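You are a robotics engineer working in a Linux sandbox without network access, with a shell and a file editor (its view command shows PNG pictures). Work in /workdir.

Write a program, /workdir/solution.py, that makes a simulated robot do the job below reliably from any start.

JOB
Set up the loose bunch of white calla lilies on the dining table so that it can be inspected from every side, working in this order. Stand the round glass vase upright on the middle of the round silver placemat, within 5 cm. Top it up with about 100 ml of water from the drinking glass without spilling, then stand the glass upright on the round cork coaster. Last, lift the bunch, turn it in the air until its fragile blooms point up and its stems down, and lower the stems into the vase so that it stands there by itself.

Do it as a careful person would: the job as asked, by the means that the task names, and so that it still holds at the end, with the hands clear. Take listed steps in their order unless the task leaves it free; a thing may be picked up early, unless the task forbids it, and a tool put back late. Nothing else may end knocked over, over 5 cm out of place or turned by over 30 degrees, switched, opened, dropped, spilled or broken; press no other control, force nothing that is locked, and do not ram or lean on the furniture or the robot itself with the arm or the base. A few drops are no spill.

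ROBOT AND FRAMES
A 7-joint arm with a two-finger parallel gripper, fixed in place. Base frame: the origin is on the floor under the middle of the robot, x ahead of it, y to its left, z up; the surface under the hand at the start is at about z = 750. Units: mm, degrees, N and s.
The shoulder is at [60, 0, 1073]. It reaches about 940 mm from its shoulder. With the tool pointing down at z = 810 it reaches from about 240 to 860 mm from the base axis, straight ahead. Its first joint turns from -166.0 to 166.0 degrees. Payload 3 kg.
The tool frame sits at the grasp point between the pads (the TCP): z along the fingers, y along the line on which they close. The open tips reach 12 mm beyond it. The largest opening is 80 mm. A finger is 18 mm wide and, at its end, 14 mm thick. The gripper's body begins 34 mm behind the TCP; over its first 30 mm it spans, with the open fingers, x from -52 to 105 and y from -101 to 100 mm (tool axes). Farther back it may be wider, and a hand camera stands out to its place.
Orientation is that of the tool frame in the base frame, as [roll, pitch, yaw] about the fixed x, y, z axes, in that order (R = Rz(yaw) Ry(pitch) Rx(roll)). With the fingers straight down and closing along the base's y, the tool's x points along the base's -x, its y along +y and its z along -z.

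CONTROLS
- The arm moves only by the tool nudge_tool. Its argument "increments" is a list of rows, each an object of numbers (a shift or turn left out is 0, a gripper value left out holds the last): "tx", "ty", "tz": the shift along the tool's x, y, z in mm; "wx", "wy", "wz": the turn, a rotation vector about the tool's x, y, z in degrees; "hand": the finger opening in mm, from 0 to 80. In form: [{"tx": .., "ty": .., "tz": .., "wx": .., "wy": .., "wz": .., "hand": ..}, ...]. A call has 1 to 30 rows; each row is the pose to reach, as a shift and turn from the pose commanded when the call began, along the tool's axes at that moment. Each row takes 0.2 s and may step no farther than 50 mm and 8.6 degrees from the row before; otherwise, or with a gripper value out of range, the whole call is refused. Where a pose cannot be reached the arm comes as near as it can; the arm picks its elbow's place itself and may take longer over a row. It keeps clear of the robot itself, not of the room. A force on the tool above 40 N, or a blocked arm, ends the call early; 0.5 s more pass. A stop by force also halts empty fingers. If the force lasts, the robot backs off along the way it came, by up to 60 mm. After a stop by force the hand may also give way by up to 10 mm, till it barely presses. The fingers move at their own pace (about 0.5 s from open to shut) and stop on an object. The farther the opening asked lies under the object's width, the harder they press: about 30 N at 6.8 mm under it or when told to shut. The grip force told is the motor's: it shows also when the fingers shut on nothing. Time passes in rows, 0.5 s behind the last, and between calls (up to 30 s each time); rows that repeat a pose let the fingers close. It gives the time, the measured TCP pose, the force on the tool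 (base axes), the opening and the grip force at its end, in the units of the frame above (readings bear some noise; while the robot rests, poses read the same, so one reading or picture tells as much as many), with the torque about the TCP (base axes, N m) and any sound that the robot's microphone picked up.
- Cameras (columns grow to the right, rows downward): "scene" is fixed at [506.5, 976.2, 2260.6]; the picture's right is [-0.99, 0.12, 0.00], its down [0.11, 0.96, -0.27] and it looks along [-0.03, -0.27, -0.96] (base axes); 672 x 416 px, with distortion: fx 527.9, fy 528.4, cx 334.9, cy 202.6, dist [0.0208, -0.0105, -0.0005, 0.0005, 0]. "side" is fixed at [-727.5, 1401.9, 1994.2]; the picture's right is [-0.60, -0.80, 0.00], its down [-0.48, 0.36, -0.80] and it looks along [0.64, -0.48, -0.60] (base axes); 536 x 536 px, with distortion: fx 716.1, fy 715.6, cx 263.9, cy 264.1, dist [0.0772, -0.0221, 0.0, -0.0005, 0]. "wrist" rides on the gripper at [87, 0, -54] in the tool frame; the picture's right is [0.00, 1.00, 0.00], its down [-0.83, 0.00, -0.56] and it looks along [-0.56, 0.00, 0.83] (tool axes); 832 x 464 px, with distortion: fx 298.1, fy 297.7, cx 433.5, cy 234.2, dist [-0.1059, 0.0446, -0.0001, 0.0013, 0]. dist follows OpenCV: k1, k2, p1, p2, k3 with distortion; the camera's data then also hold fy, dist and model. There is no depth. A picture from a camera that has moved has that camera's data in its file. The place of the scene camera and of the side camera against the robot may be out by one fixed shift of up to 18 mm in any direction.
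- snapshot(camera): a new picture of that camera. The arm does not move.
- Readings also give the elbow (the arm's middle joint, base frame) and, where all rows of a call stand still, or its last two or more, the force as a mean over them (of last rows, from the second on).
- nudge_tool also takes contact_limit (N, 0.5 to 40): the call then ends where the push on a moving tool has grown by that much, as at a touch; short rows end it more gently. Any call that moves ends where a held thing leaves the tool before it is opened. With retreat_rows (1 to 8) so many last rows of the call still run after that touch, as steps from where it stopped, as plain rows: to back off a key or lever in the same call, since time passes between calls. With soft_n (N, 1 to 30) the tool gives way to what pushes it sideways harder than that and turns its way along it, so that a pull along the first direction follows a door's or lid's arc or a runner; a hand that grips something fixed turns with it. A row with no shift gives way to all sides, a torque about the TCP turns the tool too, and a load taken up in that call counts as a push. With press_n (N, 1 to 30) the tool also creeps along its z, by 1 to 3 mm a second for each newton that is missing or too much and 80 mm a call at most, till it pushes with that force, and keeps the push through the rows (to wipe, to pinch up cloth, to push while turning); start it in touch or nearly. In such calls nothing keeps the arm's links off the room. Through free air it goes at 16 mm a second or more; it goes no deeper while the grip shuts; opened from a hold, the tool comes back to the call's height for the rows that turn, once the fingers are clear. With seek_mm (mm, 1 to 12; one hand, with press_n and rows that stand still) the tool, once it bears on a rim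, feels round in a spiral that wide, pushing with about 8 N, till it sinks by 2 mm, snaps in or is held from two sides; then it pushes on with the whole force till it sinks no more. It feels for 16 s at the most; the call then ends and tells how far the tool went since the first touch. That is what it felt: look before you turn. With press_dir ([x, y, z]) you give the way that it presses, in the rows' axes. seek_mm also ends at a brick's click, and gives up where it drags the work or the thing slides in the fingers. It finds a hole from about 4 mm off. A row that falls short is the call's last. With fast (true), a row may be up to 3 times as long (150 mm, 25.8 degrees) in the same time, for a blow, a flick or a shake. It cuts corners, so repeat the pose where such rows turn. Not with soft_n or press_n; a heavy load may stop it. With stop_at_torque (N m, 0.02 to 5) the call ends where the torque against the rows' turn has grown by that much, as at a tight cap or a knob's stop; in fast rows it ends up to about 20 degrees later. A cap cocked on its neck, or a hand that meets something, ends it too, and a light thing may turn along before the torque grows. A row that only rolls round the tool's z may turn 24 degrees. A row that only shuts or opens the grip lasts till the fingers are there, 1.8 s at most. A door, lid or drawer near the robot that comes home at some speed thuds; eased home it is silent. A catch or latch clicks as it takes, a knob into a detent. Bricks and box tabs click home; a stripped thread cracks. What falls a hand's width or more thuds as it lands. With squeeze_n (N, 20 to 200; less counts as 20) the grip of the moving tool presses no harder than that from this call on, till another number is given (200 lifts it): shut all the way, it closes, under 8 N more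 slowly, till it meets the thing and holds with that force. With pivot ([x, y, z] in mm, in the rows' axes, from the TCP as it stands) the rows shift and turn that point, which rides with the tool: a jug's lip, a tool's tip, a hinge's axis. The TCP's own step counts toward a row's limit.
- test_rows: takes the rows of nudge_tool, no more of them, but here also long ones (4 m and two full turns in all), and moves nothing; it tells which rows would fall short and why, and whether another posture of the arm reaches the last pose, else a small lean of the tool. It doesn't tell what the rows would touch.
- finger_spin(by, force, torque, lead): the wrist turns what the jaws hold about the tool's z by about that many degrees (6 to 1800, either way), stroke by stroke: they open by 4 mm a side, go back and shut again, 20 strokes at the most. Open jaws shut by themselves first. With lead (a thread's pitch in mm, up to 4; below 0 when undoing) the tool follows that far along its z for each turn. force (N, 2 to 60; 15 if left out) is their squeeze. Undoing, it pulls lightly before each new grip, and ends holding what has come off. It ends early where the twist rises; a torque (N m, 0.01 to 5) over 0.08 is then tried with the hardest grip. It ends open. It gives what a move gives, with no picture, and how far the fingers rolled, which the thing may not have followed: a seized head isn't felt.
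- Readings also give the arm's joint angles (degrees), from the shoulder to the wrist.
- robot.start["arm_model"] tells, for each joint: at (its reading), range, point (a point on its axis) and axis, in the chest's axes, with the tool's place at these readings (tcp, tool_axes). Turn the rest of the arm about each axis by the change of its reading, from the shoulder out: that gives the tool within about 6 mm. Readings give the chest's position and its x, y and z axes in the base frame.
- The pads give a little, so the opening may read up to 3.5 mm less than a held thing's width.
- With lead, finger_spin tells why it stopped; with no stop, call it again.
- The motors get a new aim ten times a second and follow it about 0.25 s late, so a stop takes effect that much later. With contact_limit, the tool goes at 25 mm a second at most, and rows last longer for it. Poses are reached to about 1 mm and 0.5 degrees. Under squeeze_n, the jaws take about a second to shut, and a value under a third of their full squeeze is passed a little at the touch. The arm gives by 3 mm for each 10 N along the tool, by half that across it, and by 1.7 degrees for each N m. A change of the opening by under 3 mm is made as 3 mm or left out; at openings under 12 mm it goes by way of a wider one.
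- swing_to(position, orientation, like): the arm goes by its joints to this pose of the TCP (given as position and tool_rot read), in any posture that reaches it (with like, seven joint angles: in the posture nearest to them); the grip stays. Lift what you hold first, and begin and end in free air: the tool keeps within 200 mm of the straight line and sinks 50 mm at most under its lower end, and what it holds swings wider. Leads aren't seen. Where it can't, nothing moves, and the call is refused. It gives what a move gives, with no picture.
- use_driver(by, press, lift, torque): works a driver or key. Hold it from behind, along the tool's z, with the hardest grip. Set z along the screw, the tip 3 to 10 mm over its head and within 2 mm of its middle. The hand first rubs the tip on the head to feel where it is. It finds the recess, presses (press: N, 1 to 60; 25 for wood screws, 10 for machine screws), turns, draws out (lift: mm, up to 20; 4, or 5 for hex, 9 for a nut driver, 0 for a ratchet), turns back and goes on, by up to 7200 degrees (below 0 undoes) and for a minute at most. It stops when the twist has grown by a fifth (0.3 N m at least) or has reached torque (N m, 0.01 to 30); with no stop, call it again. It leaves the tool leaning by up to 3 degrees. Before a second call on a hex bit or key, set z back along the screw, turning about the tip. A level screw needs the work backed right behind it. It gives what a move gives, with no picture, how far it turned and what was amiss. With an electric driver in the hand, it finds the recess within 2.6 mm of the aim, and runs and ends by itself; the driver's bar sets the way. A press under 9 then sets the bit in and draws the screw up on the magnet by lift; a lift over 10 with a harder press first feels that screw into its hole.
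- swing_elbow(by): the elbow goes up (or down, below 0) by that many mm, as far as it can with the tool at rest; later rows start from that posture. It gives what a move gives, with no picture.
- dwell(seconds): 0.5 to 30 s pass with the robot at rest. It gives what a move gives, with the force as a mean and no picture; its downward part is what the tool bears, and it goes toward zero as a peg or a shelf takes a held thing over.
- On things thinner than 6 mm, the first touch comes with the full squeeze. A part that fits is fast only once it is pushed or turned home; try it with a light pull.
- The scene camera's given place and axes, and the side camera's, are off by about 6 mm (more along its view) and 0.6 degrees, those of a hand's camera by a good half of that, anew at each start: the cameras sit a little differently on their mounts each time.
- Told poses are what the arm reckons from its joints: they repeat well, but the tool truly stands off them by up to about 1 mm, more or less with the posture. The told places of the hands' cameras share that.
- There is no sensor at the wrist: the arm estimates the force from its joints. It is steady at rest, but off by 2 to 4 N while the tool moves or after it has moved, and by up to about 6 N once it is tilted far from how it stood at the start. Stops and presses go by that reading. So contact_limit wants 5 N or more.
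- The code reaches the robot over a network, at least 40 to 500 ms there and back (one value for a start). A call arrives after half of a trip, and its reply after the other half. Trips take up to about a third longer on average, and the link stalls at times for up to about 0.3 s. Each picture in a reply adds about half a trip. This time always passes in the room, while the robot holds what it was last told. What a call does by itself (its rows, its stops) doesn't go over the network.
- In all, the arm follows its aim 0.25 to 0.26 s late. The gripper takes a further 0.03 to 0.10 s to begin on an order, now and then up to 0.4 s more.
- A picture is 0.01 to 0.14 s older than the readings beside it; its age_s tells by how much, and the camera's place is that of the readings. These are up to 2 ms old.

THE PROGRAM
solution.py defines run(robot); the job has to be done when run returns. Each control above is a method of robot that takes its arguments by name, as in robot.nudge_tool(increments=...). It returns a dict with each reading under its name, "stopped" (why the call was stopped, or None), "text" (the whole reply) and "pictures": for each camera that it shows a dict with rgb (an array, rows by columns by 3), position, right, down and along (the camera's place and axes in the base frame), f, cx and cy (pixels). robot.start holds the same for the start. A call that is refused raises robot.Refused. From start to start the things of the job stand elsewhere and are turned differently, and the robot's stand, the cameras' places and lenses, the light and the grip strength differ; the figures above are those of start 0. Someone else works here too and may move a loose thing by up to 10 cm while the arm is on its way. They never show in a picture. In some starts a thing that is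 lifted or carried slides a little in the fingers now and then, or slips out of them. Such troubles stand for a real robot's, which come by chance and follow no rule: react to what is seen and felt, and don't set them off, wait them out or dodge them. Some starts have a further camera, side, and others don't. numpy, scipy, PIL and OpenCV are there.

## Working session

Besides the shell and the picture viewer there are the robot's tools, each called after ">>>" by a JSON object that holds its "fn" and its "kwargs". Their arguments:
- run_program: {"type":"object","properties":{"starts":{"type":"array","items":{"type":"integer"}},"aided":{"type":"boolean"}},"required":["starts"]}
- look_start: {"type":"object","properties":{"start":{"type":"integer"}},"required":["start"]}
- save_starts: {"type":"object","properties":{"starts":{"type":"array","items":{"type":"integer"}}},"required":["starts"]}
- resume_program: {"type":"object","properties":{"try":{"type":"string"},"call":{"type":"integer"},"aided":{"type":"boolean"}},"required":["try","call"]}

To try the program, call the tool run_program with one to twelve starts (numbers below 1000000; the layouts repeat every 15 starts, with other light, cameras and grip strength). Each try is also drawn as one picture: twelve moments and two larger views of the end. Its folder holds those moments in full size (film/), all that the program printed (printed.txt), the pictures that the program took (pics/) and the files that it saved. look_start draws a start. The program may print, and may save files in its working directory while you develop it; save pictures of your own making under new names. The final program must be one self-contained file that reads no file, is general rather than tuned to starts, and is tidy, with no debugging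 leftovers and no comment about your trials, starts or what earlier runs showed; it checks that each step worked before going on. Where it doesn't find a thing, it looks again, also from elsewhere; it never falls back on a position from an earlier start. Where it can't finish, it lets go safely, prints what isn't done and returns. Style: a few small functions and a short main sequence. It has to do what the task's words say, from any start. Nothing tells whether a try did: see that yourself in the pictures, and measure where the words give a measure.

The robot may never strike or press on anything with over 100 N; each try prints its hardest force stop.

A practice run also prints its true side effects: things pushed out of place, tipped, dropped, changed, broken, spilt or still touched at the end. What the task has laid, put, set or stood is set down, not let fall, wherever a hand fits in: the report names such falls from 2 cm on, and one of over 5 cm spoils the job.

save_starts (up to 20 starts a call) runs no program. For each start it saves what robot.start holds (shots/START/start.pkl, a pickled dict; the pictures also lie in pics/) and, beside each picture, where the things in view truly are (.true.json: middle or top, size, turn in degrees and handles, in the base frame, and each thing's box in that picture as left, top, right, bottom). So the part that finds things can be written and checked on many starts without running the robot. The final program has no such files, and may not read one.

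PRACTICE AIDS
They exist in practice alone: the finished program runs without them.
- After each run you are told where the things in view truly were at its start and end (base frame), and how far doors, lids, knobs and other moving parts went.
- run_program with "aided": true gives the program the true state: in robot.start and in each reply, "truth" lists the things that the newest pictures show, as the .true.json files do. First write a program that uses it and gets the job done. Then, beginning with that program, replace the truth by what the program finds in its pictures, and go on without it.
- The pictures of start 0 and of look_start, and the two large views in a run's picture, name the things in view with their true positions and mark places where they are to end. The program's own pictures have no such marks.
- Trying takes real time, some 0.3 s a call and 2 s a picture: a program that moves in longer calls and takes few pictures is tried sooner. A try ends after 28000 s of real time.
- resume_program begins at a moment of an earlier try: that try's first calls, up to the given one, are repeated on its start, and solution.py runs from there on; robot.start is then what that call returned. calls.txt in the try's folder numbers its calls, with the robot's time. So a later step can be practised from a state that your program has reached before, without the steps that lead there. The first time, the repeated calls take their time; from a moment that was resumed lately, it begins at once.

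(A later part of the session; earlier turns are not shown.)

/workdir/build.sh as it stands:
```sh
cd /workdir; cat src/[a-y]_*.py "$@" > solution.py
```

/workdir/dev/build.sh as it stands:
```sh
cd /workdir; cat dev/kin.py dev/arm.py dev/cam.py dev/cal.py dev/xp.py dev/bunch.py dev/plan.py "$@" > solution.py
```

```bash
cd /workdir && cat src/f_room.py src/g_look.py; sed -n 40,230p src/a_geometry.py
```

```text
# ---------------------------------------------------------------- free space

def together(*clearances):
    """A little under the least of several clearances, so that each of them counts."""
    return sum(np.maximum(c, 0.) ** -2 for c in clearances) ** -0.5


class Room:
    """Where the things are, and how much room a movement has among them."""

    def __init__(self, ahead, things=(), clutter=()):
        self.ahead, self.things, self.clutter = unit(ahead * [1, 1, 0]), dict(things), list(clutter)
        self.views = {}

    def __getitem__(self, name):
        return self.things[name]

    def but(self, **things):
        """The room with things at other poses, or with None gone."""
        return Room(self.ahead, {**self.things, **things}, self.clutter)

    def standing(self, name, pose):
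        """The pose at the height of what the thing stands on there."""
        under = {'mat': (MAT_RADIUS, MAT_TOP), 'coaster': (COASTER_RADIUS, COASTER_TOP)} if name in OUTLINES else {}
        tops = [top for other, (radius, top) in under.items() if other in self.things and apart(pose, self[other]) < radius]
        return raised(pose, TABLE + max(tops, default=0) + FOOT_RADIUS * norm(pose[2, :2]) - pose[2, 3])

    def at_vase(self, pose):
        return apart(pose, self['vase']) < 55

    def free(self, points, radii=0., spare=()):
        """The room round balls at these points, as far as it is known."""
        distances = [to_post(points, MAST, 30, 2000), 360 + (points - SHOULDER) @ self.ahead]
        distances += [to_thing(name, pose, points) for name, pose in self.things.items()
                      if name in OUTLINES and name not in spare and pose is not None]
        if not self.clutter:
            distances.append(points[..., 2] - TABLE - 310)
        return np.min(distances, 0) - radii

    def to_clutter(self, points, radii=0.):
        """The least room between balls at these points and the clutter, whose shape is a guess."""
        return (np.min([points[..., 2], *(distance(points) for distance in self.clutter)], 0) - radii).min(-1)

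    def for_arm(self, q):
        """In each posture, the arm's room to things, to the table, to itself and to its joints' ends."""
        balls = arm_balls(q)
        return np.array([self.free(balls, RADII).min(-1), (balls[..., 2] - TABLE - RADII).min(-1),
                         (to_post(balls[..., 9:, :], SHOULDER, 105, 80) - RADII[9:]).min(-1),
                         4 * np.minimum(q - LOWEST, HIGHEST - q).min(-1)])

    def for_hand(self, poses, shape, spare=()):
        points = placed(poses, shape)
        return np.minimum(self.free(points, spare=spare), to_post(points, SHOULDER, 105, 80)).min(-1)

    def in_the_air(self, q):
        poses, shape = tool_pose(q), np.vstack([HAND, *fingers(80)])
        guessed = np.minimum(self.to_clutter(arm_balls(q), RADII), self.to_clutter(placed(poses, shape)))
        over_table = placed(poses, shape)[..., 2].min(-1) - TABLE
        return np.min([*self.for_arm(q), self.for_hand(poses, shape), over_table, np.maximum(guessed, 20)], 0)

    def rate(self, starts, way, spare=(), load=None):
        """For each starting posture, the clearance along a way of the tool (zero if barred), and the posture at its end.

        The hand may come near the things in spare; load is the name of what it holds and its grip on that.
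        Clutter bars no way, but one that comes close to it counts for less.
        """
        path, shape = path_along(way), np.vstack([HAND, *fingers(50)])
        if load:
            name, grip = load
            shape, spare = np.vstack([shape, placed(inv(grip), OUTLINES[name])]), (*spare, name)
        clearances = [self.for_hand(path, shape, spare).min()]
        if clearances[0] < 2.5 or placed(path, HAND)[..., 2].min() < TABLE + 2 or not len(starts):
            return np.zeros(len(starts)), starts
        q, miss = track(starts, path)
        clearances += list((self.but(**{name: None}) if load else self).for_arm(q).min(-1))
        if load:
            balls = placed(grip @ inv(path), arm_balls(q))
            clearances.append((to_thing(name, np.eye(4), balls) - RADII).min((1, 2)))
        guessed = np.minimum(self.to_clutter(arm_balls(q), RADII).min(-1), self.to_clutter(placed(path, shape)).min())
        worth = (miss < 3) * (0.12 + 0.88 / (1 + np.exp(-guessed / 15)))
        return worth * together(*(c * (c >= 2.5) for c in clearances)), q[:, -1]


def route(room, start, goal):
    """Postures by which the arm gets to the goal through free air, the higher the less room there is; or None."""
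    def high(q, share):
        return q + share * np.array([0, -10 - q[1], 0, 90 - q[3], 0, 0, 0])

    needed = min(35, room.in_the_air(np.array([start, goal])).min() - 4)
    shares = (0.3, 0.6, 1)
    for detour in [[], *([high((start + goal) / 2, s)] for s in shares), *([high(start, s), high(goal, s)] for s in shares)]:
        stops = [start, *detour, goal]
        if room.in_the_air(np.vstack([between(a, b, 25) for a, b in zip(stops, stops[1:])])).min() > needed:
            return stops[1:]


def travel(arm, room, options):
    """Takes the arm to the best of the options (clearance, posture, plan) that it can get to; gives the plan."""
    def merit(option):
        return np.log(min(option[0], 40)) - np.abs(option[1] - arm.joints).max() / 900

    for _, q, plan in sorted((option for option in options if option[0] > 0), key=merit, reverse=True)[:30]:
        stops = route(room, arm.joints, q)
        if stops:
            arm.swing(*stops)
            return plan
    raise Trouble('there is no clear way')


def ways_in(room, name, way_out, most=6):
    """The best postures for a grip on a thing: their clearances, the postures at the grip and those above."""
    starts = postures(way_out[0], 3)
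    clearances, above = room.rate(starts, way_out, spare=[name])
    chosen = []
    for k in np.argsort(-clearances):
        if clearances[k] > 0 and len(chosen) < most and all(np.abs(starts[k] - starts[j]).max() > 20 for j in chosen):
            chosen.append(k)
    return clearances[chosen], starts[chosen], above[chosen]


def best_carry(room, starts, start, goal, load):
    """A low way for the load between two poses, wide or a little higher if the straight one has little room.

    Gives for each starting posture the clearance and the posture at the end, then the load's poses.
    """
    halfway = frame((spot(start) + spot(goal)) / 2, turn(turn_of(goal[:3, :3] @ start[:3, :3].T) / 2) @ start[:3, :3])
    aside = np.cross(UP, unit(spot(goal) - spot(start)))
    ways = [[start, goal]] + [[start, frame(aside * by) @ halfway, goal] for by in (-70, 70, -140, 140, -210, 210)]
    best = None
    for way in map(np.array, ways + [[start, raised(start, 28), raised(goal, 28), goal]]):
        clearances, ends = room.rate(starts, way @ load[1], load=load)
        if best is None or clearances.max() > 1.25 * best[0].max():
            best = clearances, ends, way
        if best[0].max() > 10:
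            break
    return best


def best_of(options, ample):
    """Of options (clearance for each posture, plan), tried until one is ample: the best clearances and the best plan."""
    clearances, best = -1, None
    for option, plan in options:
        best = plan if option.max() > np.max(clearances) else best
        clearances = np.maximum(clearances, option)
        if clearances.max() > ample:
            break
    return clearances, best


def outward(pose):
    """The pose turned away from the shoulder."""
    return facing(pose, bearing(spot(pose) - SHOULDER))


# ---------------------------------------------------------------- looking

WORTH_SEEING = {'mat': ring(120, 0, 3), 'coaster': ring(0, 0, 2), 'vase': ring(0, 100, 2), 'glass': ring(0, 80, 2),
                'bunch': np.vstack([ring(0, 30, 2), ring(130, 240, 4)])}


def look_down_on(arm, room, targets, earlier=()):
    """Takes a wrist picture of these points from above, from another place than the earlier views."""
    rng = np.random.default_rng(len(earlier) + int(arm.state['time']))
    around = np.r_[bearing(targets.mean(0) - SHOULDER), 0, 0, 100, 0, 90, -40]
    q = np.vstack([arm.joints + rng.normal(size=(30000, 7)) * [25, 25, 10, 25, 25, 30, 50],
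                   around + rng.normal(size=(60000, 7)) * [20, 35, 10, 35, 20, 35, 90]])
    q = q[((q > LOWEST + 10) & (q < HIGHEST - 10)).all(1)]
    eyes = tool_pose(q) @ EYE
    seen = (targets - spot(eyes)[:, None]) @ eyes[:, :3, :3]
    x, y = np.moveaxis(seen[..., :2] / np.maximum(seen[..., 2:], 1), -1, 0)
    unseen = np.maximum(np.abs(x) - 0.9, 0) + np.maximum(np.abs(y + 0.22) - 0.3, 0)
    rays = spot(eyes)[:, None] - targets
    cost = (norm(rays, axis=-1) + 0.5 * norm(rays[..., :2], axis=-1) + 1000 * unseen).mean(1)
    cost += 0.7 * np.abs(q - arm.joints).max(1) + 4 * np.maximum(TABLE + 370 - spot(eyes)[:, 2], 0)
    for view in earlier:
        cost += 3 * np.maximum(170 - apart(eyes, view.pose), 0)
    best = np.argsort(cost)[:500]
    best = best[room.in_the_air(q[best]) > 40]
    if 'bunch' in room.things:
        sights = targets + between(0 * rays[best], rays[best], 12)
        cost[best] += 400 * (to_thing('bunch', room['bunch'], sights).min(0) < 40).mean(1)
    for k in best[np.argsort(cost[best])]:
        stops = route(room, arm.joints, q[k])
        if stops:
            arm.swing(*stops)
            return arm.look()
    raise Trouble('there is no place to look from')


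def views_of(arm, room, targets, count):
    views = []
    for _ in range(count):
        views.append(look_down_on(arm, room, targets, views))
    return views


def not_there(room, name):
    """Round things that could be taken for this one."""
    return [room[other] for other in ('vase', 'mat') if other in room.things and name == 'glass']


def search(arm, room, name, by_scene=True):
    """The likeliest place of a thing: where the scene camera shows it, or else wide views round the other things."""
    others = [spot(room[other]) for other in ('coaster', 'vase', 'glass') if other in room.things and other != name]
    among = frame([*np.mean(others or [spot(arm.pose)], 0)[:2], TABLE])
    if by_scene and name != 'glass':
        pose, likeness = locate(name, [arm.look('scene')], among, 750 if others else 1000)
        if likeness > 0.28:
            return pose
    reach = 450 if name == 'glass' else 750
    return locate(name, views_of(arm, room, placed(among, ring(0.7 * reach, 50, 6)), 3), among, reach, not_there(room, name))[0]


def likeliest(room, name, views, near):
    """The likeliest pose of a thing near this one, and its likeness. A bunch that does not clearly stand may be lying."""
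    standing = locate(name, views, room.standing(name, facing(near, 0)), 140, not_there(room, name))
    if name != 'bunch' or standing[1] > 0.6:
        return standing
    lying = max((locate(name, views, room.standing(name, frame(spot(near), axes)), 240) for axes in LYING), key=lambda fit: fit[1])
    return lying if lying[1] > 0.6 else standing


def survey(arm, room, *names):
    """Looks from above, from ever new places, until two views agree on where each of the things is."""
    views, expected = [], {name: room[name] if name in room.things else search(arm, room, name) for name in names}
    for attempt in range(9):
        if attempt in (3, 6):
            views, expected = [], {name: search(arm, room, name, by_scene=attempt == 3) for name in expected}
        views.append(look_down_on(arm, room, np.vstack([placed(pose, WORTH_SEEING[name]) for name, pose in expected.items()]), views))
        for name in list(expected) if len(views) > 1 else ():
            pose, likeness = likeliest(room, name, views, expected[name])
            if likeness > LOOKS[name][2]:
                room.things[name], _ = refine(name, views, room.standing(name, pose))
                room.views[name] = list(views)
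                del expected[name]
        if not expected:
            return
    raise Trouble(f'the {next(iter(expected))} is not to be seen anywhere')


def look_again(arm, room, name):
    """Makes sure that a thing is still there, if it is in view, and refines its place."""
    view = arm.look()
    if np.mean(sample(view.flattened(view.colour(1))[..., 0].copy(), view.flat(placed(room[name], OUTLINES[name]))) > 0) > 0.25:
        pose, likeness = refine(name, [view], room[name], 20)
        if likeness < 0.75 * LOOKS[name][2] or apart(pose, room[name]) > 20 or twist_between(pose, room[name]) > 10:
            raise Trouble(f'the {name} is no longer where it was')
        room.views[name] = room.views[name][-2:] + [view]
        room.things[name], _ = refine(name, room.views[name], pose)


def first_survey(arm, room):
    """Finds all things of the job, and the clutter round them."""
    scenes = [(arm.look('scene'), arm.joints)]
    survey(arm, room, 'mat', 'coaster', 'vase')
    room.ahead = unit((spot(room['vase']) - SHOULDER) * [1, 1, 0])
    survey(arm, room, 'bunch')
    survey(arm, room, 'glass')
    scenes.append((arm.look('scene'), arm.joints))
    room.clutter = [Clutter(view, q, room.things) for view, q in scenes]
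def spin(axis, angle):
    """The turn about x, y or z (axis 0, 1 or 2)."""
    c, s = np.cos(np.radians(angle)), np.sin(np.radians(angle))
    i, j = (axis + 1) % 3, (axis + 2) % 3
    R = np.zeros(np.shape(angle) + (3, 3))
    R[..., axis, axis], R[..., i, i], R[..., j, j], R[..., j, i], R[..., i, j] = 1, c, c, s, -s
    return R


def turn(vector):
    return Rotation.from_rotvec(vector, degrees=True).as_matrix()


def turn_of(R):
    return Rotation.from_matrix(R).as_rotvec(degrees=True)


def tool_axes(az, dip, roll=0.):
    """Fingers along az and dip degrees below level; with no roll the camera is on top."""
    return spin(2, az) @ spin(1, 90 + dip) @ spin(2, 180 + roll)


def frame(position, axes=np.eye(3)):
    T = np.zeros(np.broadcast_shapes(np.shape(position)[:-1], axes.shape[:-2]) + (4, 4))
    T[..., :3, :3], T[..., :3, 3], T[..., 3, 3] = axes, position, 1
    return T


def spot(T):
    return T[..., :3, 3]


def raised(T, height):
    return frame(UP * height) @ T


def facing(pose, az):
    return frame(spot(pose), spin(2, az))


def apart(A, B):
    """How far two poses are apart, seen from above."""
    return norm((spot(A) - spot(B))[..., :2], axis=-1)


def lean_of(T):
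    return np.degrees(np.arccos(min(T[2, 2], 1)))


def twist_between(A, B):
    """By how many degrees two poses are turned against each other."""
    return np.degrees(np.arccos(np.clip(((A[..., :3, :3] * B[..., :3, :3]).sum((-1, -2)) - 1) / 2, -1, 1)))


def placed(T, points):
    return points @ np.swapaxes(T[..., :3, :3], -1, -2) + T[..., None, :3, 3]


def between(a, b, n):
    return a + np.linspace(0, 1, n).reshape((n,) + (1,) * np.ndim(a)) * (b - a)


def leg(A, B, step, eased=False):
    """Poses from A on to B, about step mm or step / 4 degrees apart."""
    shift, twist = spot(B) - spot(A), turn_of(B[:3, :3] @ A[:3, :3].T)
    n = int(min(30, 1 + max(norm(shift), 4 * norm(twist)) / step))
    t = np.arange(1, n + 1)[:, None] / n
    t = t * t * (3 - 2 * t) if eased else t
    return frame(spot(A) + t * shift, turn(t * twist) @ A[:3, :3])


def path_along(way, step=40):
    return np.concatenate([[way[0]]] + [leg(A, B, step) for A, B in zip(way, way[1:])])


def grid(centre, reach, step):
    axes = [c + s * np.arange(-round(r / s), round(r / s) + 1) for c, r, s in np.broadcast(centre, reach, step)]
    return np.stack(np.meshgrid(*axes, indexing='ij'), -1).reshape(-1, len(axes))


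def box(x, y, z, step=17.):
    """Points on the faces of a box."""
    axes = [np.linspace(a, b, 1 + int(np.ceil((b - a) / step))) for a, b in (x, y, z)]
    points = np.stack(np.meshgrid(*axes, indexing='ij'), -1)
    outer = np.ones(points.shape[:3], bool)
    outer[1:-1, 1:-1, 1:-1] = False
    return points[outer]


def ring(radius, height, n=60):
    """Points of a level circle about the origin."""
    return np.asarray(radius)[..., None, None] * heading(np.arange(n) * 360 / n) + np.asarray(height)[..., None, None] * UP


def to_post(points, foot, radius, height):
    """Distance from points to an upright cylinder."""
    d = points - foot
    return np.hypot(np.maximum(np.hypot(d[..., 0], d[..., 1]) - radius, 0), np.maximum(d[..., 2] - height, 0))


# ---------------------------------------------------------------- the arm's shape and joints

SHOULDER = np.array([60., 0., 1073.])
MAST = np.array([-160., 170., TABLE])
UPPER_ARM, FOREARM, WRIST = np.array([[82.5, 0, 316], [-82.5, 0, 384], [-88, 0, 207]])
LOWEST, HIGHEST = np.array([[-164., -99, -164, 6, -164, -33, -209], [164, 99, 164, 174, 164, 179, 119]])
JOINT_AXES = [2, 1, 2, 1, 2, 1, 2]
EYE = frame([86.4, 0, -53.1], np.array([[0, 1, 0], [-0.8265, 0, -0.563], [-0.563, 0, 0.8265]]).T)

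# Balls (x, y, z, radius) that cover the upper arm, the forearm and the wrist, each in its link's frame.
BALLS = [np.array(balls, float) for balls in (
    [[-82.5, 0, -z, 62] for z in (0, 70, 140)] + [[0, y, 0, 58] for y in (-60, 0, 60)],
    [[0, 0, -z, 60] for z in (340, 280, 220)] + [[0, y, -z, 42] for y, z in ((50, 180), (70, 140), (85, 100), (90, 60))]
    + [[0, y, 0, 52] for y in (0, 40, 82)],
    [[-88, 0, z, 48] for z in (-45, -10, 25, 60)] + [[-45, 0, 0, 45]])]
RADII = np.concatenate(BALLS)[:, 3]
HAND = np.vstack([
    box((-17, 17), (-101, 101), (-34.1, -34)), box((-27, 27), (-101, 101), (-100, -99.9), 27),
    box((-22, 22), (-101, 101), (-67.1, -67), 44), box((-52, -22), (-17, 17), (-82, -46), 36),
    box((78, 110), (-13, 13), (-86, -52), 34), box((-32, 32), (-95, 105), (-145, -110), 66),
    ring(46, -110, 12), ring(46, -150, 12)])


def fingers(gap):
    finger = np.vstack([box((-9, 9), (0, 14), (-7, 12), 19), box((-10, 10), (11, 26), (-34, -14), 20)]) + [0, gap / 2, 0]
    return np.array([finger, finger * [1, -1, 1]])


def links(q):
    """The axes of the seven links, and the places of elbow, wrist and TCP."""
    axes = [spin(2, q[..., 0])]
    for i in range(1, 7):
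        axes.append(axes[-1] @ spin(JOINT_AXES[i], q[..., i]))
    elbow = SHOULDER + axes[2] @ UPPER_ARM
    wrist = elbow + axes[3] @ FOREARM
    return axes, elbow, wrist, wrist + axes[5] @ WRIST


def tool_pose(q):
    axes, _, _, tcp = links(q)
    return frame(tcp, axes[6])


def arm_balls(q):
    axes, elbow, wrist, _ = links(q)
    frames = frame(elbow, axes[2]), frame(wrist, axes[4]), frame(wrist, axes[5])
    return np.concatenate([placed(T, balls[:, :3]) for T, balls in zip(frames, BALLS)], -2)


def postures(T, step=6.):
    """All postures that reach a pose, for every step degrees of the last joint."""
    q7 = np.arange(LOWEST[6], HIGHEST[6], step)
    R6 = T[:3, :3] @ spin(2, -q7)
    v = spot(T) - R6 @ WRIST - SHOULDER
    a, b = norm(UPPER_ARM), norm(FOREARM)
    offset = np.arctan2(UPPER_ARM[0], UPPER_ARM[2]) - np.arctan2(FOREARM[0], FOREARM[2])
    q4 = np.degrees(np.arccos(((v * v).sum(1) - a * a - b * b) / (2 * a * b)) + offset)
    v4, v6 = spin(1, -q4) @ UPPER_ARM + FOREARM, np.einsum('nji,nj->ni', R6, v)
    side = np.degrees(np.arcsin(-v6[:, 1] / v4[:, 0]))
    found = []
    for q5 in (side, 180 - side):
        q6 = np.degrees(np.arctan2(v4[:, 0] * np.cos(np.radians(q5)), v4[:, 2]) - np.arctan2(v6[:, 0], v6[:, 2]))
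        R3 = R6 @ spin(1, -q6) @ spin(2, -q5) @ spin(1, -q4)
        for s in (1, -1):
            q1, q3 = bearing(s * R3[:, :, 2]), bearing(s * R3[:, 2] * [-1, 1, 1])
            found.append(np.c_[q1, s * np.degrees(np.arccos(R3[:, 2, 2])), q3, q4, q5, q6, q7])
    q = (np.vstack(found) - LOWEST) % 360 + LOWEST
    return q[((q > LOWEST) & (q < HIGHEST)).all(1)]


def track(q, path):
    """The postures that the arm takes along a path when it begins in q, and its worst miss."""
    taken, worst = [], 0
    for T in path:
        for last in (False, False, False, True):
            axes, elbow, wrist, tcp = links(q)
            D = T[:3, :3] @ np.swapaxes(axes[6], -1, -2)
            miss = np.concatenate([(spot(T) - tcp) / 300, (D - np.swapaxes(D, -1, -2))[..., [2, 0, 1], [1, 2, 0]] / 2], -1)
            if not last:
                joints = np.stack([R[..., k] for R, k in zip(axes, JOINT_AXES)], -2)
                levers = np.stack([tcp - p for p in [SHOULDER] * 3 + [elbow, wrist, wrist, tcp]], -2)
                J = np.concatenate([np.cross(joints, levers) / 300, joints], -1)
                dq = np.degrees(J @ np.linalg.solve(np.swapaxes(J, -1, -2) @ J + 3e-4 * np.eye(6), miss[..., None]))[..., 0]
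                q = np.clip(q + dq / np.maximum(1, np.abs(dq).max(-1, keepdims=True) / 12), LOWEST, HIGHEST)
        taken.append(q)
        worst = np.maximum(worst, 300 * norm(miss, axis=-1))
    return np.stack(taken, -2), worst
```

```bash
cd /workdir && sh build.sh && rm -rf src_068 && cp -r src src_068 && wc -l solution.py && python3 -c "import ast,sys;ast.parse(open('solution.py').read())" && (python3 -m pyflakes solution.py 2>/dev/null; true) && grep -n "open(\|truth\|pickle\|log" solution.py; md5sum solution.py
```

```text
1411 solution.py
407:        """For each pixel, as logarithms: its light, green over red, and green over blue."""
408:        logs = np.log(blurred(self.rgb, blur) + 10)
409:        return np.dstack([logs.mean(2), logs[..., 1:2] - logs[..., ::2] - np.float32(self.tint)])
806:        return np.log(min(option[0], 40)) - np.abs(option[1] - arm.joints).max() / 900
ddb68eb39fc977a66991d52b67497ec8  solution.py
```

>>> {"fn": "run_program", "kwargs": {"starts": [100,101,103,105,106,107,108,109,110,111,112,162]}}

```text
start 100: the program ran to its end; ended at 393 s after 242 calls; force stops 0; side effects: none; picture: runs/068_start100/film.png
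truly, at the start (base frame, mm): glass vase middle [500.0, -160.0, 805.0], turned 180.0 degrees; round placemat middle [484.0, -466.0, 751.0], turned -180.0 degrees; drinking glass middle [326.0, -155.0, 805.0], turned 18.0 degrees; cork coaster middle [388.0, 12.0, 753.0], turned -42.0 degrees; calla lily bunch middle [842.0, -249.0, 903.0], turned 180.0 degrees; glass vase top [500.0, -160.0, 757.0], turned 180.0 degrees; dial middle [310.0, 190.0, 798.0], turned to 0.0 degrees (shut 0.0, open 355.0); kitchen timer middle [310.0, 190.0, 767.0], turned 90.0 degrees; mobile phone middle [425.0, 200.0, 754.0], turned 111.0 degrees; pen middle [535.0, 170.0, 755.0], turned -78.0 degrees; water jug middle [370.0, 420.0, 855.0], turned 20.0 degrees
truly, at the end (base frame, mm): glass vase middle [449.0, -472.0, 806.0], turned 150.0 degrees; round placemat middle [484.0, -466.0, 751.0], turned -180.0 degrees; drinking glass middle [388.0, 8.0, 811.0], turned 18.0 degrees; cork coaster middle [388.0, 12.0, 753.0], turned -42.0 degrees; calla lily bunch middle [461.0, -467.0, 911.0], turned -155.0 degrees; glass vase top [449.0, -472.0, 759.0], turned 150.0 degrees
truly, parts that move: dial turns from 0 (shut) to 355 (open) degrees: 0 at the start, 0 to 0 on the way, 0 at the end; escape key slides from 0 (shut) to 2 (open) mm: -0 at the start, -0 to -0 on the way, -0 at the end; grave key slides from 0 (shut) to 2 (open) mm: -0 at the start, -0 to -0 on the way, -0 at the end; dim key slides from 0 (shut) to 2 (open) mm: -0 at the start, -0 to -0 on the way, -0 at the end; 1 key slides from 0 (shut) to 2 (open) mm: -0 at the start, -0 to -0 on the way, -0 at the end; tab key slides from 0 (shut) to 2 (open) mm: -0 at the start, -0 to -0 on the way, -0 at the end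; bright key slides from 0 (shut) to 2 (open) mm: -0 at the start, -0 to -0 on the way, -0 at the end; 2 key slides from 0 (shut) to 2 (open) mm: -0 at the start, -0 to -0 on the way, -0 at the end
Done; 103 ml went into the vase.

start 101: the program ran to its end; ended at 313 s after 233 calls; force stops 0; side effects: none; picture: runs/068_start101/film.png
truly, at the start (base frame, mm): glass vase middle [310.0, 500.0, 805.0], turned -90.0 degrees; round placemat middle [616.0, 484.0, 751.0], turned -90.0 degrees; drinking glass middle [356.0, 308.0, 805.0], turned 96.0 degrees; cork coaster middle [170.0, 303.0, 753.0], turned 86.0 degrees; calla lily bunch middle [399.0, 842.0, 903.0], turned -90.0 degrees; glass vase top [310.0, 500.0, 757.0], turned -90.0 degrees
truly, at the end (base frame, mm): glass vase middle [612.0, 454.0, 806.0], turned -114.0 degrees; round placemat middle [616.0, 484.0, 751.0], turned -90.0 degrees; drinking glass middle [172.0, 303.0, 811.0], turned 125.0 degrees; cork coaster middle [170.0, 303.0, 753.0], turned 86.0 degrees; calla lily bunch middle [609.0, 469.0, 911.0], turned -75.0 degrees; glass vase top [612.0, 454.0, 759.0], turned -114.0 degrees; pen middle [-20.0, 535.0, 755.0], turned 12.0 degrees; dial middle [-40.0, 310.0, 798.0], turned to 0.0 degrees (shut 0.0, open 355.0); mobile phone middle [-50.0, 425.0, 754.0], turned -159.0 degrees; kitchen timer middle [-40.0, 310.0, 767.0], turned 180.0 degrees
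truly, parts that move: dial turns from 0 (shut) to 355 (open) degrees: 0 at the start, 0 to 0 on the way, 0 at the end; escape key slides from 0 (shut) to 2 (open) mm: -0 at the start, -0 to -0 on the way, -0 at the end; grave key slides from 0 (shut) to 2 (open) mm: -0 at the start, -0 to -0 on the way, -0 at the end; dim key slides from 0 (shut) to 2 (open) mm: -0 at the start, -0 to -0 on the way, -0 at the end; 1 key slides from 0 (shut) to 2 (open) mm: -0 at the start, -0 to -0 on the way, -0 at the end; tab key slides from 0 (shut) to 2 (open) mm: -0 at the start, -0 to -0 on the way, -0 at the end; bright key slides from 0 (shut) to 2 (open) mm: -0 at the start, -0 to -0 on the way, -0 at the end; 2 key slides from 0 (shut) to 2 (open) mm: -0 at the start, -0 to -0 on the way, -0 at the end
Done; 99 ml went into the vase.

start 103: the program ran to its end; ended at 345 s after 247 calls; force stops 0; side effects: none; picture: runs/068_start103/film.png
truly, at the start (base frame, mm): glass vase middle [260.0, 500.0, 805.0], turned -90.0 degrees; round placemat middle [566.0, 484.0, 751.0], turned -90.0 degrees; drinking glass middle [114.0, 465.0, 805.0], turned 114.0 degrees; cork coaster middle [148.0, 284.0, 753.0], turned -136.0 degrees; calla lily bunch middle [349.0, 842.0, 903.0], turned -90.0 degrees; glass vase top [260.0, 500.0, 757.0], turned -90.0 degrees; dial middle [-90.0, 310.0, 798.0], turned to 0.0 degrees (shut 0.0, open 355.0); kitchen timer middle [-90.0, 310.0, 767.0], turned 180.0 degrees; mobile phone middle [-100.0, 425.0, 754.0], turned -159.0 degrees
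truly, at the end (base frame, mm): glass vase middle [565.0, 452.0, 806.0], turned -112.0 degrees; round placemat middle [566.0, 484.0, 751.0], turned -90.0 degrees; drinking glass middle [148.0, 283.0, 811.0], turned 114.0 degrees; cork coaster middle [148.0, 284.0, 753.0], turned -136.0 degrees; calla lily bunch middle [560.0, 462.0, 911.0], turned -63.0 degrees; glass vase top [565.0, 452.0, 759.0], turned -112.0 degrees
truly, parts that move: dial turns from 0 (shut) to 355 (open) degrees: 0 at the start, 0 to 0 on the way, 0 at the end; laptop lid turns from 0 (shut) to 105 (open) degrees: 101.5 at the start, 101.5 to 101.5 on the way, 101.5 at the end; escape key slides from 0 (shut) to 2 (open) mm: -0 at the start, -0 to -0 on the way, -0 at the end; grave key slides from 0 (shut) to 2 (open) mm: -0 at the start, -0 to -0 on the way, -0 at the end; dim key slides from 0 (shut) to 2 (open) mm: -0 at the start, -0 to -0 on the way, -0 at the end; 1 key slides from 0 (shut) to 2 (open) mm: -0 at the start, -0 to -0 on the way, -0 at the end; tab key slides from 0 (shut) to 2 (open) mm: -0 at the start, -0 to -0 on the way, -0 at the end; bright key slides from 0 (shut) to 2 (open) mm: -0 at the start, -0 to -0 on the way, -0 at the end
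Done; 105 ml went into the vase.

start 105: the program ran to its end; ended at 329 s after 239 calls; force stops 0; side effects: none; picture: runs/068_start105/film.png
truly, at the start (base frame, mm): glass vase middle [310.0, 500.0, 805.0], turned -90.0 degrees; round placemat middle [616.0, 484.0, 751.0], turned -90.0 degrees; drinking glass middle [178.0, 259.0, 805.0], turned -179.0 degrees; cork coaster middle [136.0, 401.0, 753.0], turned -156.0 degrees; calla lily bunch middle [399.0, 842.0, 903.0], turned -90.0 degrees; glass vase top [310.0, 500.0, 757.0], turned -90.0 degrees; dial middle [-40.0, 310.0, 798.0], turned to 0.0 degrees (shut 0.0, open 355.0); kitchen timer middle [-40.0, 310.0, 767.0], turned 180.0 degrees; water jug middle [-270.0, 370.0, 855.0], turned 110.0 degrees; mobile phone middle [-50.0, 425.0, 754.0], turned -159.0 degrees
truly, at the end (base frame, mm): glass vase middle [616.0, 452.0, 806.0], turned -115.0 degrees; round placemat middle [616.0, 484.0, 751.0], turned -90.0 degrees; drinking glass middle [137.0, 401.0, 811.0], turned -179.0 degrees; cork coaster middle [136.0, 401.0, 753.0], turned -156.0 degrees; calla lily bunch middle [612.0, 468.0, 911.0], turned -80.0 degrees
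truly, parts that move: dial turns from 0 (shut) to 355 (open) degrees: 0 at the start, 0 to 0 on the way, 0 at the end; escape key slides from 0 (shut) to 2 (open) mm: -0 at the start, -0 to -0 on the way, -0 at the end; grave key slides from 0 (shut) to 2 (open) mm: -0 at the start, -0 to -0 on the way, -0 at the end; dim key slides from 0 (shut) to 2 (open) mm: -0 at the start, -0 to -0 on the way, -0 at the end; 1 key slides from 0 (shut) to 2 (open) mm: -0 at the start, -0 to -0 on the way, -0 at the end; tab key slides from 0 (shut) to 2 (open) mm: -0 at the start, -0 to -0 on the way, -0 at the end; bright key slides from 0 (shut) to 2 (open) mm: -0 at the start, -0 to -0 on the way, -0 at the end; 2 key slides from 0 (shut) to 2 (open) mm: -0 at the start, -0 to -0 on the way, -0 at the end
Done; 96 ml went into the vase.

start 106: the program ran to its end; ended at 385 s after 212 calls; force stops 0; side effects: none; picture: runs/068_start106/film.png
truly, at the start (base frame, mm): glass vase middle [260.0, 550.0, 805.0], turned -90.0 degrees; round placemat middle [566.0, 534.0, 751.0], turned -90.0 degrees; drinking glass middle [262.0, 411.0, 805.0], turned 7.0 degrees; cork coaster middle [93.0, 424.0, 753.0], turned 134.0 degrees; calla lily bunch middle [349.0, 892.0, 903.0], turned -90.0 degrees; glass vase top [260.0, 550.0, 757.0], turned -90.0 degrees
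truly, at the end (base frame, mm): glass vase middle [567.0, 504.0, 806.0], turned -115.0 degrees; round placemat middle [566.0, 534.0, 751.0], turned -90.0 degrees; drinking glass middle [89.0, 423.0, 811.0], turned 7.0 degrees; cork coaster middle [93.0, 424.0, 753.0], turned 134.0 degrees; calla lily bunch middle [561.0, 518.0, 911.0], turned -71.0 degrees; glass vase top [567.0, 504.0, 759.0], turned -115.0 degrees
truly, parts that move: laptop lid turns from 0 (shut) to 105 (open) degrees: 101.5 at the start, 101.5 to 101.5 on the way, 101.5 at the end; dial turns from 0 (shut) to 355 (open) degrees: 0 at the start, 0 to 0 on the way, 0 at the end; escape key slides from 0 (shut) to 2 (open) mm: -0 at the start, -0 to -0 on the way, -0 at the end; grave key slides from 0 (shut) to 2 (open) mm: -0 at the start, -0 to -0 on the way, -0 at the end; dim key slides from 0 (shut) to 2 (open) mm: -0 at the start, -0 to -0 on the way, -0 at the end; 1 key slides from 0 (shut) to 2 (open) mm: -0 at the start, -0 to -0 on the way, -0 at the end; tab key slides from 0 (shut) to 2 (open) mm: -0 at the start, -0 to -0 on the way, -0 at the end; bright key slides from 0 (shut) to 2 (open) mm: -0 at the start, -0 to -0 on the way, -0 at the end
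Done; 96 ml went into the vase.

start 107: the program ran to its end; ended at 311 s after 217 calls; force stops 0; side effects: none; picture: runs/068_start107/film.png
truly, at the start (base frame, mm): glass vase middle [210.0, 500.0, 805.0], turned -90.0 degrees; round placemat middle [516.0, 484.0, 751.0], turned -90.0 degrees; drinking glass middle [44.0, 427.0, 805.0], turned -70.0 degrees; cork coaster middle [120.0, 286.0, 753.0], turned -64.0 degrees; calla lily bunch middle [299.0, 842.0, 903.0], turned -90.0 degrees; glass vase top [210.0, 500.0, 757.0], turned -90.0 degrees
truly, at the end (base frame, mm): glass vase middle [516.0, 452.0, 806.0], turned -119.0 degrees; round placemat middle [516.0, 484.0, 751.0], turned -90.0 degrees; drinking glass middle [120.0, 285.0, 811.0], turned -69.0 degrees; cork coaster middle [120.0, 286.0, 753.0], turned -64.0 degrees; calla lily bunch middle [514.0, 465.0, 911.0], turned -68.0 degrees; glass vase top [516.0, 452.0, 759.0], turned -119.0 degrees
truly, parts that move: dial turns from 0 (shut) to 355 (open) degrees: 0 at the start, 0 to 0 on the way, 0 at the end; escape key slides from 0 (shut) to 2 (open) mm: -0 at the start, -0 to -0 on the way, -0 at the end; grave key slides from 0 (shut) to 2 (open) mm: -0 at the start, -0 to -0 on the way, -0 at the end; dim key slides from 0 (shut) to 2 (open) mm: -0 at the start, -0 to -0 on the way, -0 at the end; 1 key slides from 0 (shut) to 2 (open) mm: -0 at the start, -0 to -0 on the way, -0 at the end; tab key slides from 0 (shut) to 2 (open) mm: -0 at the start, -0 to -0 on the way, -0 at the end; bright key slides from 0 (shut) to 2 (open) mm: -0 at the start, -0 to -0 on the way, -0 at the end; 2 key slides from 0 (shut) to 2 (open) mm: -0 at the start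, -0 to -0 on the way, -0 at the end
Done; 97 ml went into the vase.

start 108: the program ran to its end; ended at 354 s after 234 calls; force stops 0; side effects: none; picture: runs/068_start108/film.png
truly, at the start (base frame, mm): glass vase middle [310.0, 500.0, 805.0], turned -90.0 degrees; round placemat middle [616.0, 484.0, 751.0], turned -90.0 degrees; drinking glass middle [257.0, 369.0, 805.0], turned -83.0 degrees; cork coaster middle [107.0, 312.0, 753.0], turned 43.0 degrees; calla lily bunch middle [399.0, 842.0, 903.0], turned -90.0 degrees; glass vase top [310.0, 500.0, 757.0], turned -90.0 degrees
truly, at the end (base frame, mm): glass vase middle [612.0, 454.0, 806.0], turned -115.0 degrees; round placemat middle [616.0, 484.0, 751.0], turned -90.0 degrees; drinking glass middle [103.0, 312.0, 811.0], turned -88.0 degrees; cork coaster middle [106.0, 312.0, 753.0], turned 43.0 degrees; calla lily bunch middle [609.0, 468.0, 911.0], turned -76.0 degrees; glass vase top [612.0, 454.0, 759.0], turned -115.0 degrees; pen middle [-20.0, 535.0, 755.0], turned 12.0 degrees; mobile phone middle [-50.0, 425.0, 754.0], turned -159.0 degrees; notebook middle [-40.0, 680.0, 756.0], turned -170.0 degrees; dial middle [-40.0, 310.0, 798.0], turned to 0.0 degrees (shut 0.0, open 355.0); kitchen timer middle [-40.0, 310.0, 767.0], turned 180.0 degrees
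truly, parts that move: dial turns from 0 (shut) to 355 (open) degrees: 0 at the start, 0 to 0 on the way, 0 at the end; escape key slides from 0 (shut) to 2 (open) mm: -0 at the start, -0 to -0 on the way, -0 at the end; grave key slides from 0 (shut) to 2 (open) mm: -0 at the start, -0 to -0 on the way, -0 at the end; dim key slides from 0 (shut) to 2 (open) mm: -0 at the start, -0 to -0 on the way, -0 at the end; 1 key slides from 0 (shut) to 2 (open) mm: -0 at the start, -0 to -0 on the way, -0 at the end; tab key slides from 0 (shut) to 2 (open) mm: -0 at the start, -0 to -0 on the way, -0 at the end; bright key slides from 0 (shut) to 2 (open) mm: -0 at the start, -0 to -0 on the way, -0 at the end; 2 key slides from 0 (shut) to 2 (open) mm: -0 at the start, -0 to -0 on the way, -0 at the end
Done; 109 ml went into the vase.

start 109: the program ran to its end; ended at 392 s after 240 calls; force stops 0; side effects: none; picture: runs/068_start109/film.png
truly, at the start (base frame, mm): glass vase middle [210.0, 500.0, 805.0], turned -90.0 degrees; round placemat middle [516.0, 484.0, 751.0], turned -90.0 degrees; drinking glass middle [199.0, 349.0, 805.0], turned -82.0 degrees; cork coaster middle [33.0, 465.0, 753.0], turned -82.0 degrees; calla lily bunch middle [299.0, 842.0, 903.0], turned -90.0 degrees; glass vase top [210.0, 500.0, 757.0], turned -90.0 degrees
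truly, at the end (base frame, mm): glass vase middle [532.0, 456.0, 806.0], turned -119.0 degrees; round placemat middle [516.0, 484.0, 751.0], turned -90.0 degrees; drinking glass middle [37.0, 469.0, 811.0], turned -82.0 degrees; cork coaster middle [33.0, 465.0, 753.0], turned -82.0 degrees; calla lily bunch middle [525.0, 470.0, 912.0], turned -90.0 degrees; glass vase top [532.0, 456.0, 759.0], turned -119.0 degrees
truly, parts that move: laptop lid turns from 0 (shut) to 105 (open) degrees: 101.5 at the start, 101.5 to 101.6 on the way, 101.6 at the end; dial turns from 0 (shut) to 355 (open) degrees: 0 at the start, 0 to 0 on the way, 0 at the end; escape key slides from 0 (shut) to 2 (open) mm: -0 at the start, -0 to -0 on the way, -0 at the end; grave key slides from 0 (shut) to 2 (open) mm: -0 at the start, -0 to -0 on the way, -0 at the end; tab key slides from 0 (shut) to 2 (open) mm: -0 at the start, -0 to -0 on the way, -0 at the end; 1 key slides from 0 (shut) to 2 (open) mm: -0 at the start, -0 to -0 on the way, -0 at the end; caps lock key slides from 0 (shut) to 2 (open) mm: -0 at the start, -0 to -0 on the way, -0 at the end; dim key slides from 0 (shut) to 2 (open) mm: -0 at the start, -0 to -0 on the way, -0 at the end
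Done; 98 ml went into the vase.

start 110: the program ran to its end; ended at 331 s after 230 calls; force stops 0; side effects: none; picture: runs/068_start110/film.png
truly, at the start (base frame, mm): glass vase middle [500.0, -160.0, 805.0], turned 180.0 degrees; round placemat middle [484.0, -466.0, 751.0], turned 180.0 degrees; drinking glass middle [354.0, -152.0, 805.0], turned 58.0 degrees; cork coaster middle [341.0, 45.0, 753.0], turned 174.0 degrees; calla lily bunch middle [842.0, -249.0, 903.0], turned 180.0 degrees; glass vase top [500.0, -160.0, 757.0], turned 180.0 degrees
truly, at the end (base frame, mm): glass vase middle [450.0, -457.0, 806.0], turned 151.0 degrees; round placemat middle [484.0, -466.0, 751.0], turned 180.0 degrees; drinking glass middle [342.0, 49.0, 811.0], turned 102.0 degrees; cork coaster middle [341.0, 45.0, 753.0], turned 174.0 degrees; calla lily bunch middle [462.0, -453.0, 911.0], turned -161.0 degrees; glass vase top [450.0, -457.0, 759.0], turned 151.0 degrees; dial middle [310.0, 190.0, 798.0], turned to 0.0 degrees (shut 0.0, open 355.0); kitchen timer middle [310.0, 190.0, 767.0], turned 90.0 degrees; water jug middle [370.0, 420.0, 855.0], turned 20.0 degrees; mobile phone middle [425.0, 200.0, 754.0], turned 111.0 degrees; pen middle [535.0, 170.0, 755.0], turned -78.0 degrees
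truly, parts that move: dial turns from 0 (shut) to 355 (open) degrees: 0 at the start, 0 to 0 on the way, 0 at the end; escape key slides from 0 (shut) to 2 (open) mm: -0 at the start, -0 to -0 on the way, -0 at the end; grave key slides from 0 (shut) to 2 (open) mm: -0 at the start, -0 to -0 on the way, -0 at the end; dim key slides from 0 (shut) to 2 (open) mm: -0 at the start, -0 to -0 on the way, -0 at the end; 1 key slides from 0 (shut) to 2 (open) mm: -0 at the start, -0 to -0 on the way, -0 at the end; tab key slides from 0 (shut) to 2 (open) mm: -0 at the start, -0 to -0 on the way, -0 at the end; bright key slides from 0 (shut) to 2 (open) mm: -0 at the start, -0 to -0 on the way, -0 at the end; 2 key slides from 0 (shut) to 2 (open) mm: -0 at the start, -0 to -0 on the way, -0 at the end
Done; 111 ml went into the vase.

start 111: the program ran to its end; ended at 350 s after 235 calls; force stops 0; side effects: none; picture: runs/068_start111/film.png
truly, at the start (base frame, mm): glass vase middle [260.0, 500.0, 805.0], turned -90.0 degrees; round placemat middle [566.0, 484.0, 751.0], turned -90.0 degrees; drinking glass middle [264.0, 275.0, 805.0], turned -96.0 degrees; cork coaster middle [119.0, 475.0, 753.0], turned 91.0 degrees; calla lily bunch middle [349.0, 842.0, 903.0], turned -90.0 degrees; glass vase top [260.0, 500.0, 757.0], turned -90.0 degrees
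truly, at the end (base frame, mm): glass vase middle [560.0, 450.0, 806.0], turned -120.0 degrees; round placemat middle [566.0, 484.0, 751.0], turned -90.0 degrees; drinking glass middle [121.0, 475.0, 811.0], turned -98.0 degrees; cork coaster middle [119.0, 475.0, 753.0], turned 91.0 degrees; calla lily bunch middle [559.0, 461.0, 911.0], turned -65.0 degrees
truly, parts that move: dial turns from 0 (shut) to 355 (open) degrees: 0 at the start, 0 to 0 on the way, 0 at the end; grave key slides from 0 (shut) to 2 (open) mm: -0 at the start, -0 to -0 on the way, -0 at the end; 1 key slides from 0 (shut) to 2 (open) mm: -0 at the start, -0 to -0 on the way, -0 at the end; tab key slides from 0 (shut) to 2 (open) mm: -0 at the start, -0 to -0 on the way, -0 at the end; 2 key slides from 0 (shut) to 2 (open) mm: -0 at the start, -0 to -0 on the way, -0 at the end; caps lock key slides from 0 (shut) to 2 (open) mm: -0 at the start, -0 to -0 on the way, -0 at the end; Q key slides from 0 (shut) to 2 (open) mm: -0 at the start, -0 to -0 on the way, -0 at the end; 3 key slides from 0 (shut) to 2 (open) mm: -0 at the start, -0 to -0 on the way, -0 at the end
Done; 98 ml went into the vase.

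start 112: the program ran to its end; ended at 397 s after 237 calls; force stops 0; side effects: none; picture: runs/068_start112/film.png
truly, at the start (base frame, mm): glass vase middle [210.0, 500.0, 805.0], turned -90.0 degrees; round placemat middle [516.0, 484.0, 751.0], turned -90.0 degrees; drinking glass middle [58.0, 333.0, 805.0], turned -18.0 degrees; cork coaster middle [30.0, 477.0, 753.0], turned -11.0 degrees; calla lily bunch middle [299.0, 842.0, 903.0], turned -90.0 degrees; glass vase top [210.0, 500.0, 757.0], turned -90.0 degrees
truly, at the end (base frame, mm): glass vase middle [517.0, 453.0, 806.0], turned -118.0 degrees; round placemat middle [516.0, 484.0, 751.0], turned -90.0 degrees; drinking glass middle [32.0, 475.0, 811.0], turned -26.0 degrees; cork coaster middle [30.0, 477.0, 753.0], turned -11.0 degrees; calla lily bunch middle [517.0, 464.0, 911.0], turned -66.0 degrees; glass vase top [517.0, 453.0, 759.0], turned -118.0 degrees; dial middle [-140.0, 310.0, 798.0], turned to 0.0 degrees (shut 0.0, open 355.0); pen middle [-120.0, 535.0, 755.0], turned 12.0 degrees
truly, parts that move: dial turns from 0 (shut) to 355 (open) degrees: 0 at the start, 0 to 0 on the way, 0 at the end; grave key slides from 0 (shut) to 2 (open) mm: -0 at the start, -0 to -0 on the way, -0 at the end; 1 key slides from 0 (shut) to 2 (open) mm: -0 at the start, -0 to -0 on the way, -0 at the end; tab key slides from 0 (shut) to 2 (open) mm: -0 at the start, -0 to -0 on the way, -0 at the end; 2 key slides from 0 (shut) to 2 (open) mm: -0 at the start, -0 to -0 on the way, -0 at the end; caps lock key slides from 0 (shut) to 2 (open) mm: -0 at the start, -0 to -0 on the way, -0 at the end; Q key slides from 0 (shut) to 2 (open) mm: -0 at the start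, -0 to -0 on the way, -0 at the end; 3 key slides from 0 (shut) to 2 (open) mm: -0 at the start, -0 to -0 on the way, -0 at the end
Done; 103 ml went into the vase.

start 162: the program ran to its end; ended at 381 s after 226 calls; force stops 0; side effects: none; picture: runs/068_start162/film.png
truly, at the start (base frame, mm): glass vase middle [750.0, 160.0, 805.0], turned 0.0 degrees; round placemat middle [766.0, 466.0, 751.0], turned 0.0 degrees; drinking glass middle [944.0, -27.0, 805.0], turned 171.0 degrees; cork coaster middle [828.0, -59.0, 753.0], turned -165.0 degrees; calla lily bunch middle [408.0, 249.0, 903.0], turned 0.0 degrees; glass vase top [750.0, 160.0, 757.0], turned 0.0 degrees
truly, at the end (base frame, mm): glass vase middle [762.0, 436.0, 806.0], turned 23.0 degrees; round placemat middle [767.0, 466.0, 751.0], turned 0.0 degrees; drinking glass middle [826.0, -59.0, 811.0], turned -144.0 degrees; cork coaster middle [828.0, -59.0, 753.0], turned -165.0 degrees; calla lily bunch middle [794.0, 426.0, 913.0], turned 109.0 degrees; glass vase top [762.0, 436.0, 759.0], turned 23.0 degrees
truly, parts that move: laptop lid turns from 0 (shut) to 105 (open) degrees: 101.5 at the start, 101.5 to 101.6 on the way, 101.6 at the end; dial turns from 0 (shut) to 355 (open) degrees: 0 at the start, 0 to 0 on the way, 0 at the end; escape key slides from 0 (shut) to 2 (open) mm: -0 at the start, -0 to -0 on the way, -0 at the end; grave key slides from 0 (shut) to 2 (open) mm: -0 at the start, -0 to -0 on the way, -0 at the end; dim key slides from 0 (shut) to 2 (open) mm: -0 at the start, -0 to -0 on the way, -0 at the end; 1 key slides from 0 (shut) to 2 (open) mm: -0 at the start, -0 to -0 on the way, -0 at the end; tab key slides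 from 0 (shut) to 2 (open) mm: -0 at the start, -0 to -0 on the way, -0 at the end; bright key slides from 0 (shut) to 2 (open) mm: -0 at the start, -0 to -0 on the way, -0 at the end
Done; 97 ml went into the vase.
```

```bash
cd /workdir && ls runs/068_start162 runs/068_start162/film | head -40; cat runs/068_start*/printed.txt; python3 - <<'E'
import numpy as np
d={100:((449,-472),(484,-466),(388,8),(388,12),(461,-467)),101:((612,454),(616,484),(172,303),(170,303),(609,469)),103:((565,452),(566,484),(148,283),(148,284),(560,462)),
105:((616,452),(616,484),(137,401),(136,401),(612,468)),106:((567,504),(566,534),(89,423),(93,424),(561,518)),107:((516,452),(516,484),(120,285),(120,286),(514,465)),
108:((612,454),(616,484),(103,312),(106,312),(609,468)),109:((532,456),(516,484),(37,469),(33,465),(525,470)),110:((450,-457),(484,-466),(342,49),(341,45),(462,-453)),
111:((560,450),(566,484),(121,475),(119,475),(559,461)),112:((517,453),(516,484),(32,475),(30,477),(517,464)),162:((762,436),(767,466),(826,-59),(828,-59),(794,426))}
for k,(v,m,g,c,b) in d.items():
    n=lambda a,b:np.hypot(a[0]-b[0],a[1]-b[1])
    print(k,'vase-mat %.0f glass-coaster %.0f bunch-vase %.0f'%(n(v,m),n(g,c),n(b,v)))
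E
for s in 100 101 103 105 106 107 108 109 110 111 112 162; do echo $s $(grep -ic "stop\|touch" runs/068_start$s/calls.txt); done; head -5 runs/068_start162/calls.txt
```

```text
runs/068_start162:
calls.txt
film
film.png
pics
printed.txt
solution.py

runs/068_start162/film:
00_0s.png
01_2s.png
02_20s.png
03_36s.png
04_61s.png
05_86s.png
06_120s.png
07_151s.png
08_191s.png
09_242s.png
10_303s.png
11_381s.png
Done; 103 ml went into the vase.
Done; 99 ml went into the vase.
Done; 105 ml went into the vase.
Done; 96 ml went into the vase.
Done; 96 ml went into the vase.
Done; 97 ml went into the vase.
Done; 109 ml went into the vase.
Done; 98 ml went into the vase.
Done; 111 ml went into the vase.
Done; 98 ml went into the vase.
Done; 103 ml went into the vase.
Done; 97 ml went into the vase.
100 vase-mat 36 glass-coaster 4 bunch-vase 13
101 vase-mat 30 glass-coaster 2 bunch-vase 15
103 vase-mat 32 glass-coaster 1 bunch-vase 11
105 vase-mat 32 glass-coaster 1 bunch-vase 16
106 vase-mat 30 glass-coaster 4 bunch-vase 15
107 vase-mat 32 glass-coaster 1 bunch-vase 13
108 vase-mat 30 glass-coaster 3 bunch-vase 14
109 vase-mat 32 glass-coaster 6 bunch-vase 16
110 vase-mat 35 glass-coaster 4 bunch-vase 13
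111 vase-mat 35 glass-coaster 2 bunch-vase 11
112 vase-mat 31 glass-coaster 3 bunch-vase 11
162 vase-mat 30 glass-coaster 2 bunch-vase 34
100 0
101 0
103 0
105 0
106 0
107 0
108 0
109 0
110 0
111 0
112 0
162 0
1 0.1 s snapshot
2 0.5 s snapshot
3 0.7 s snapshot
4 1.1 s snapshot
5 1.5 s snapshot
```

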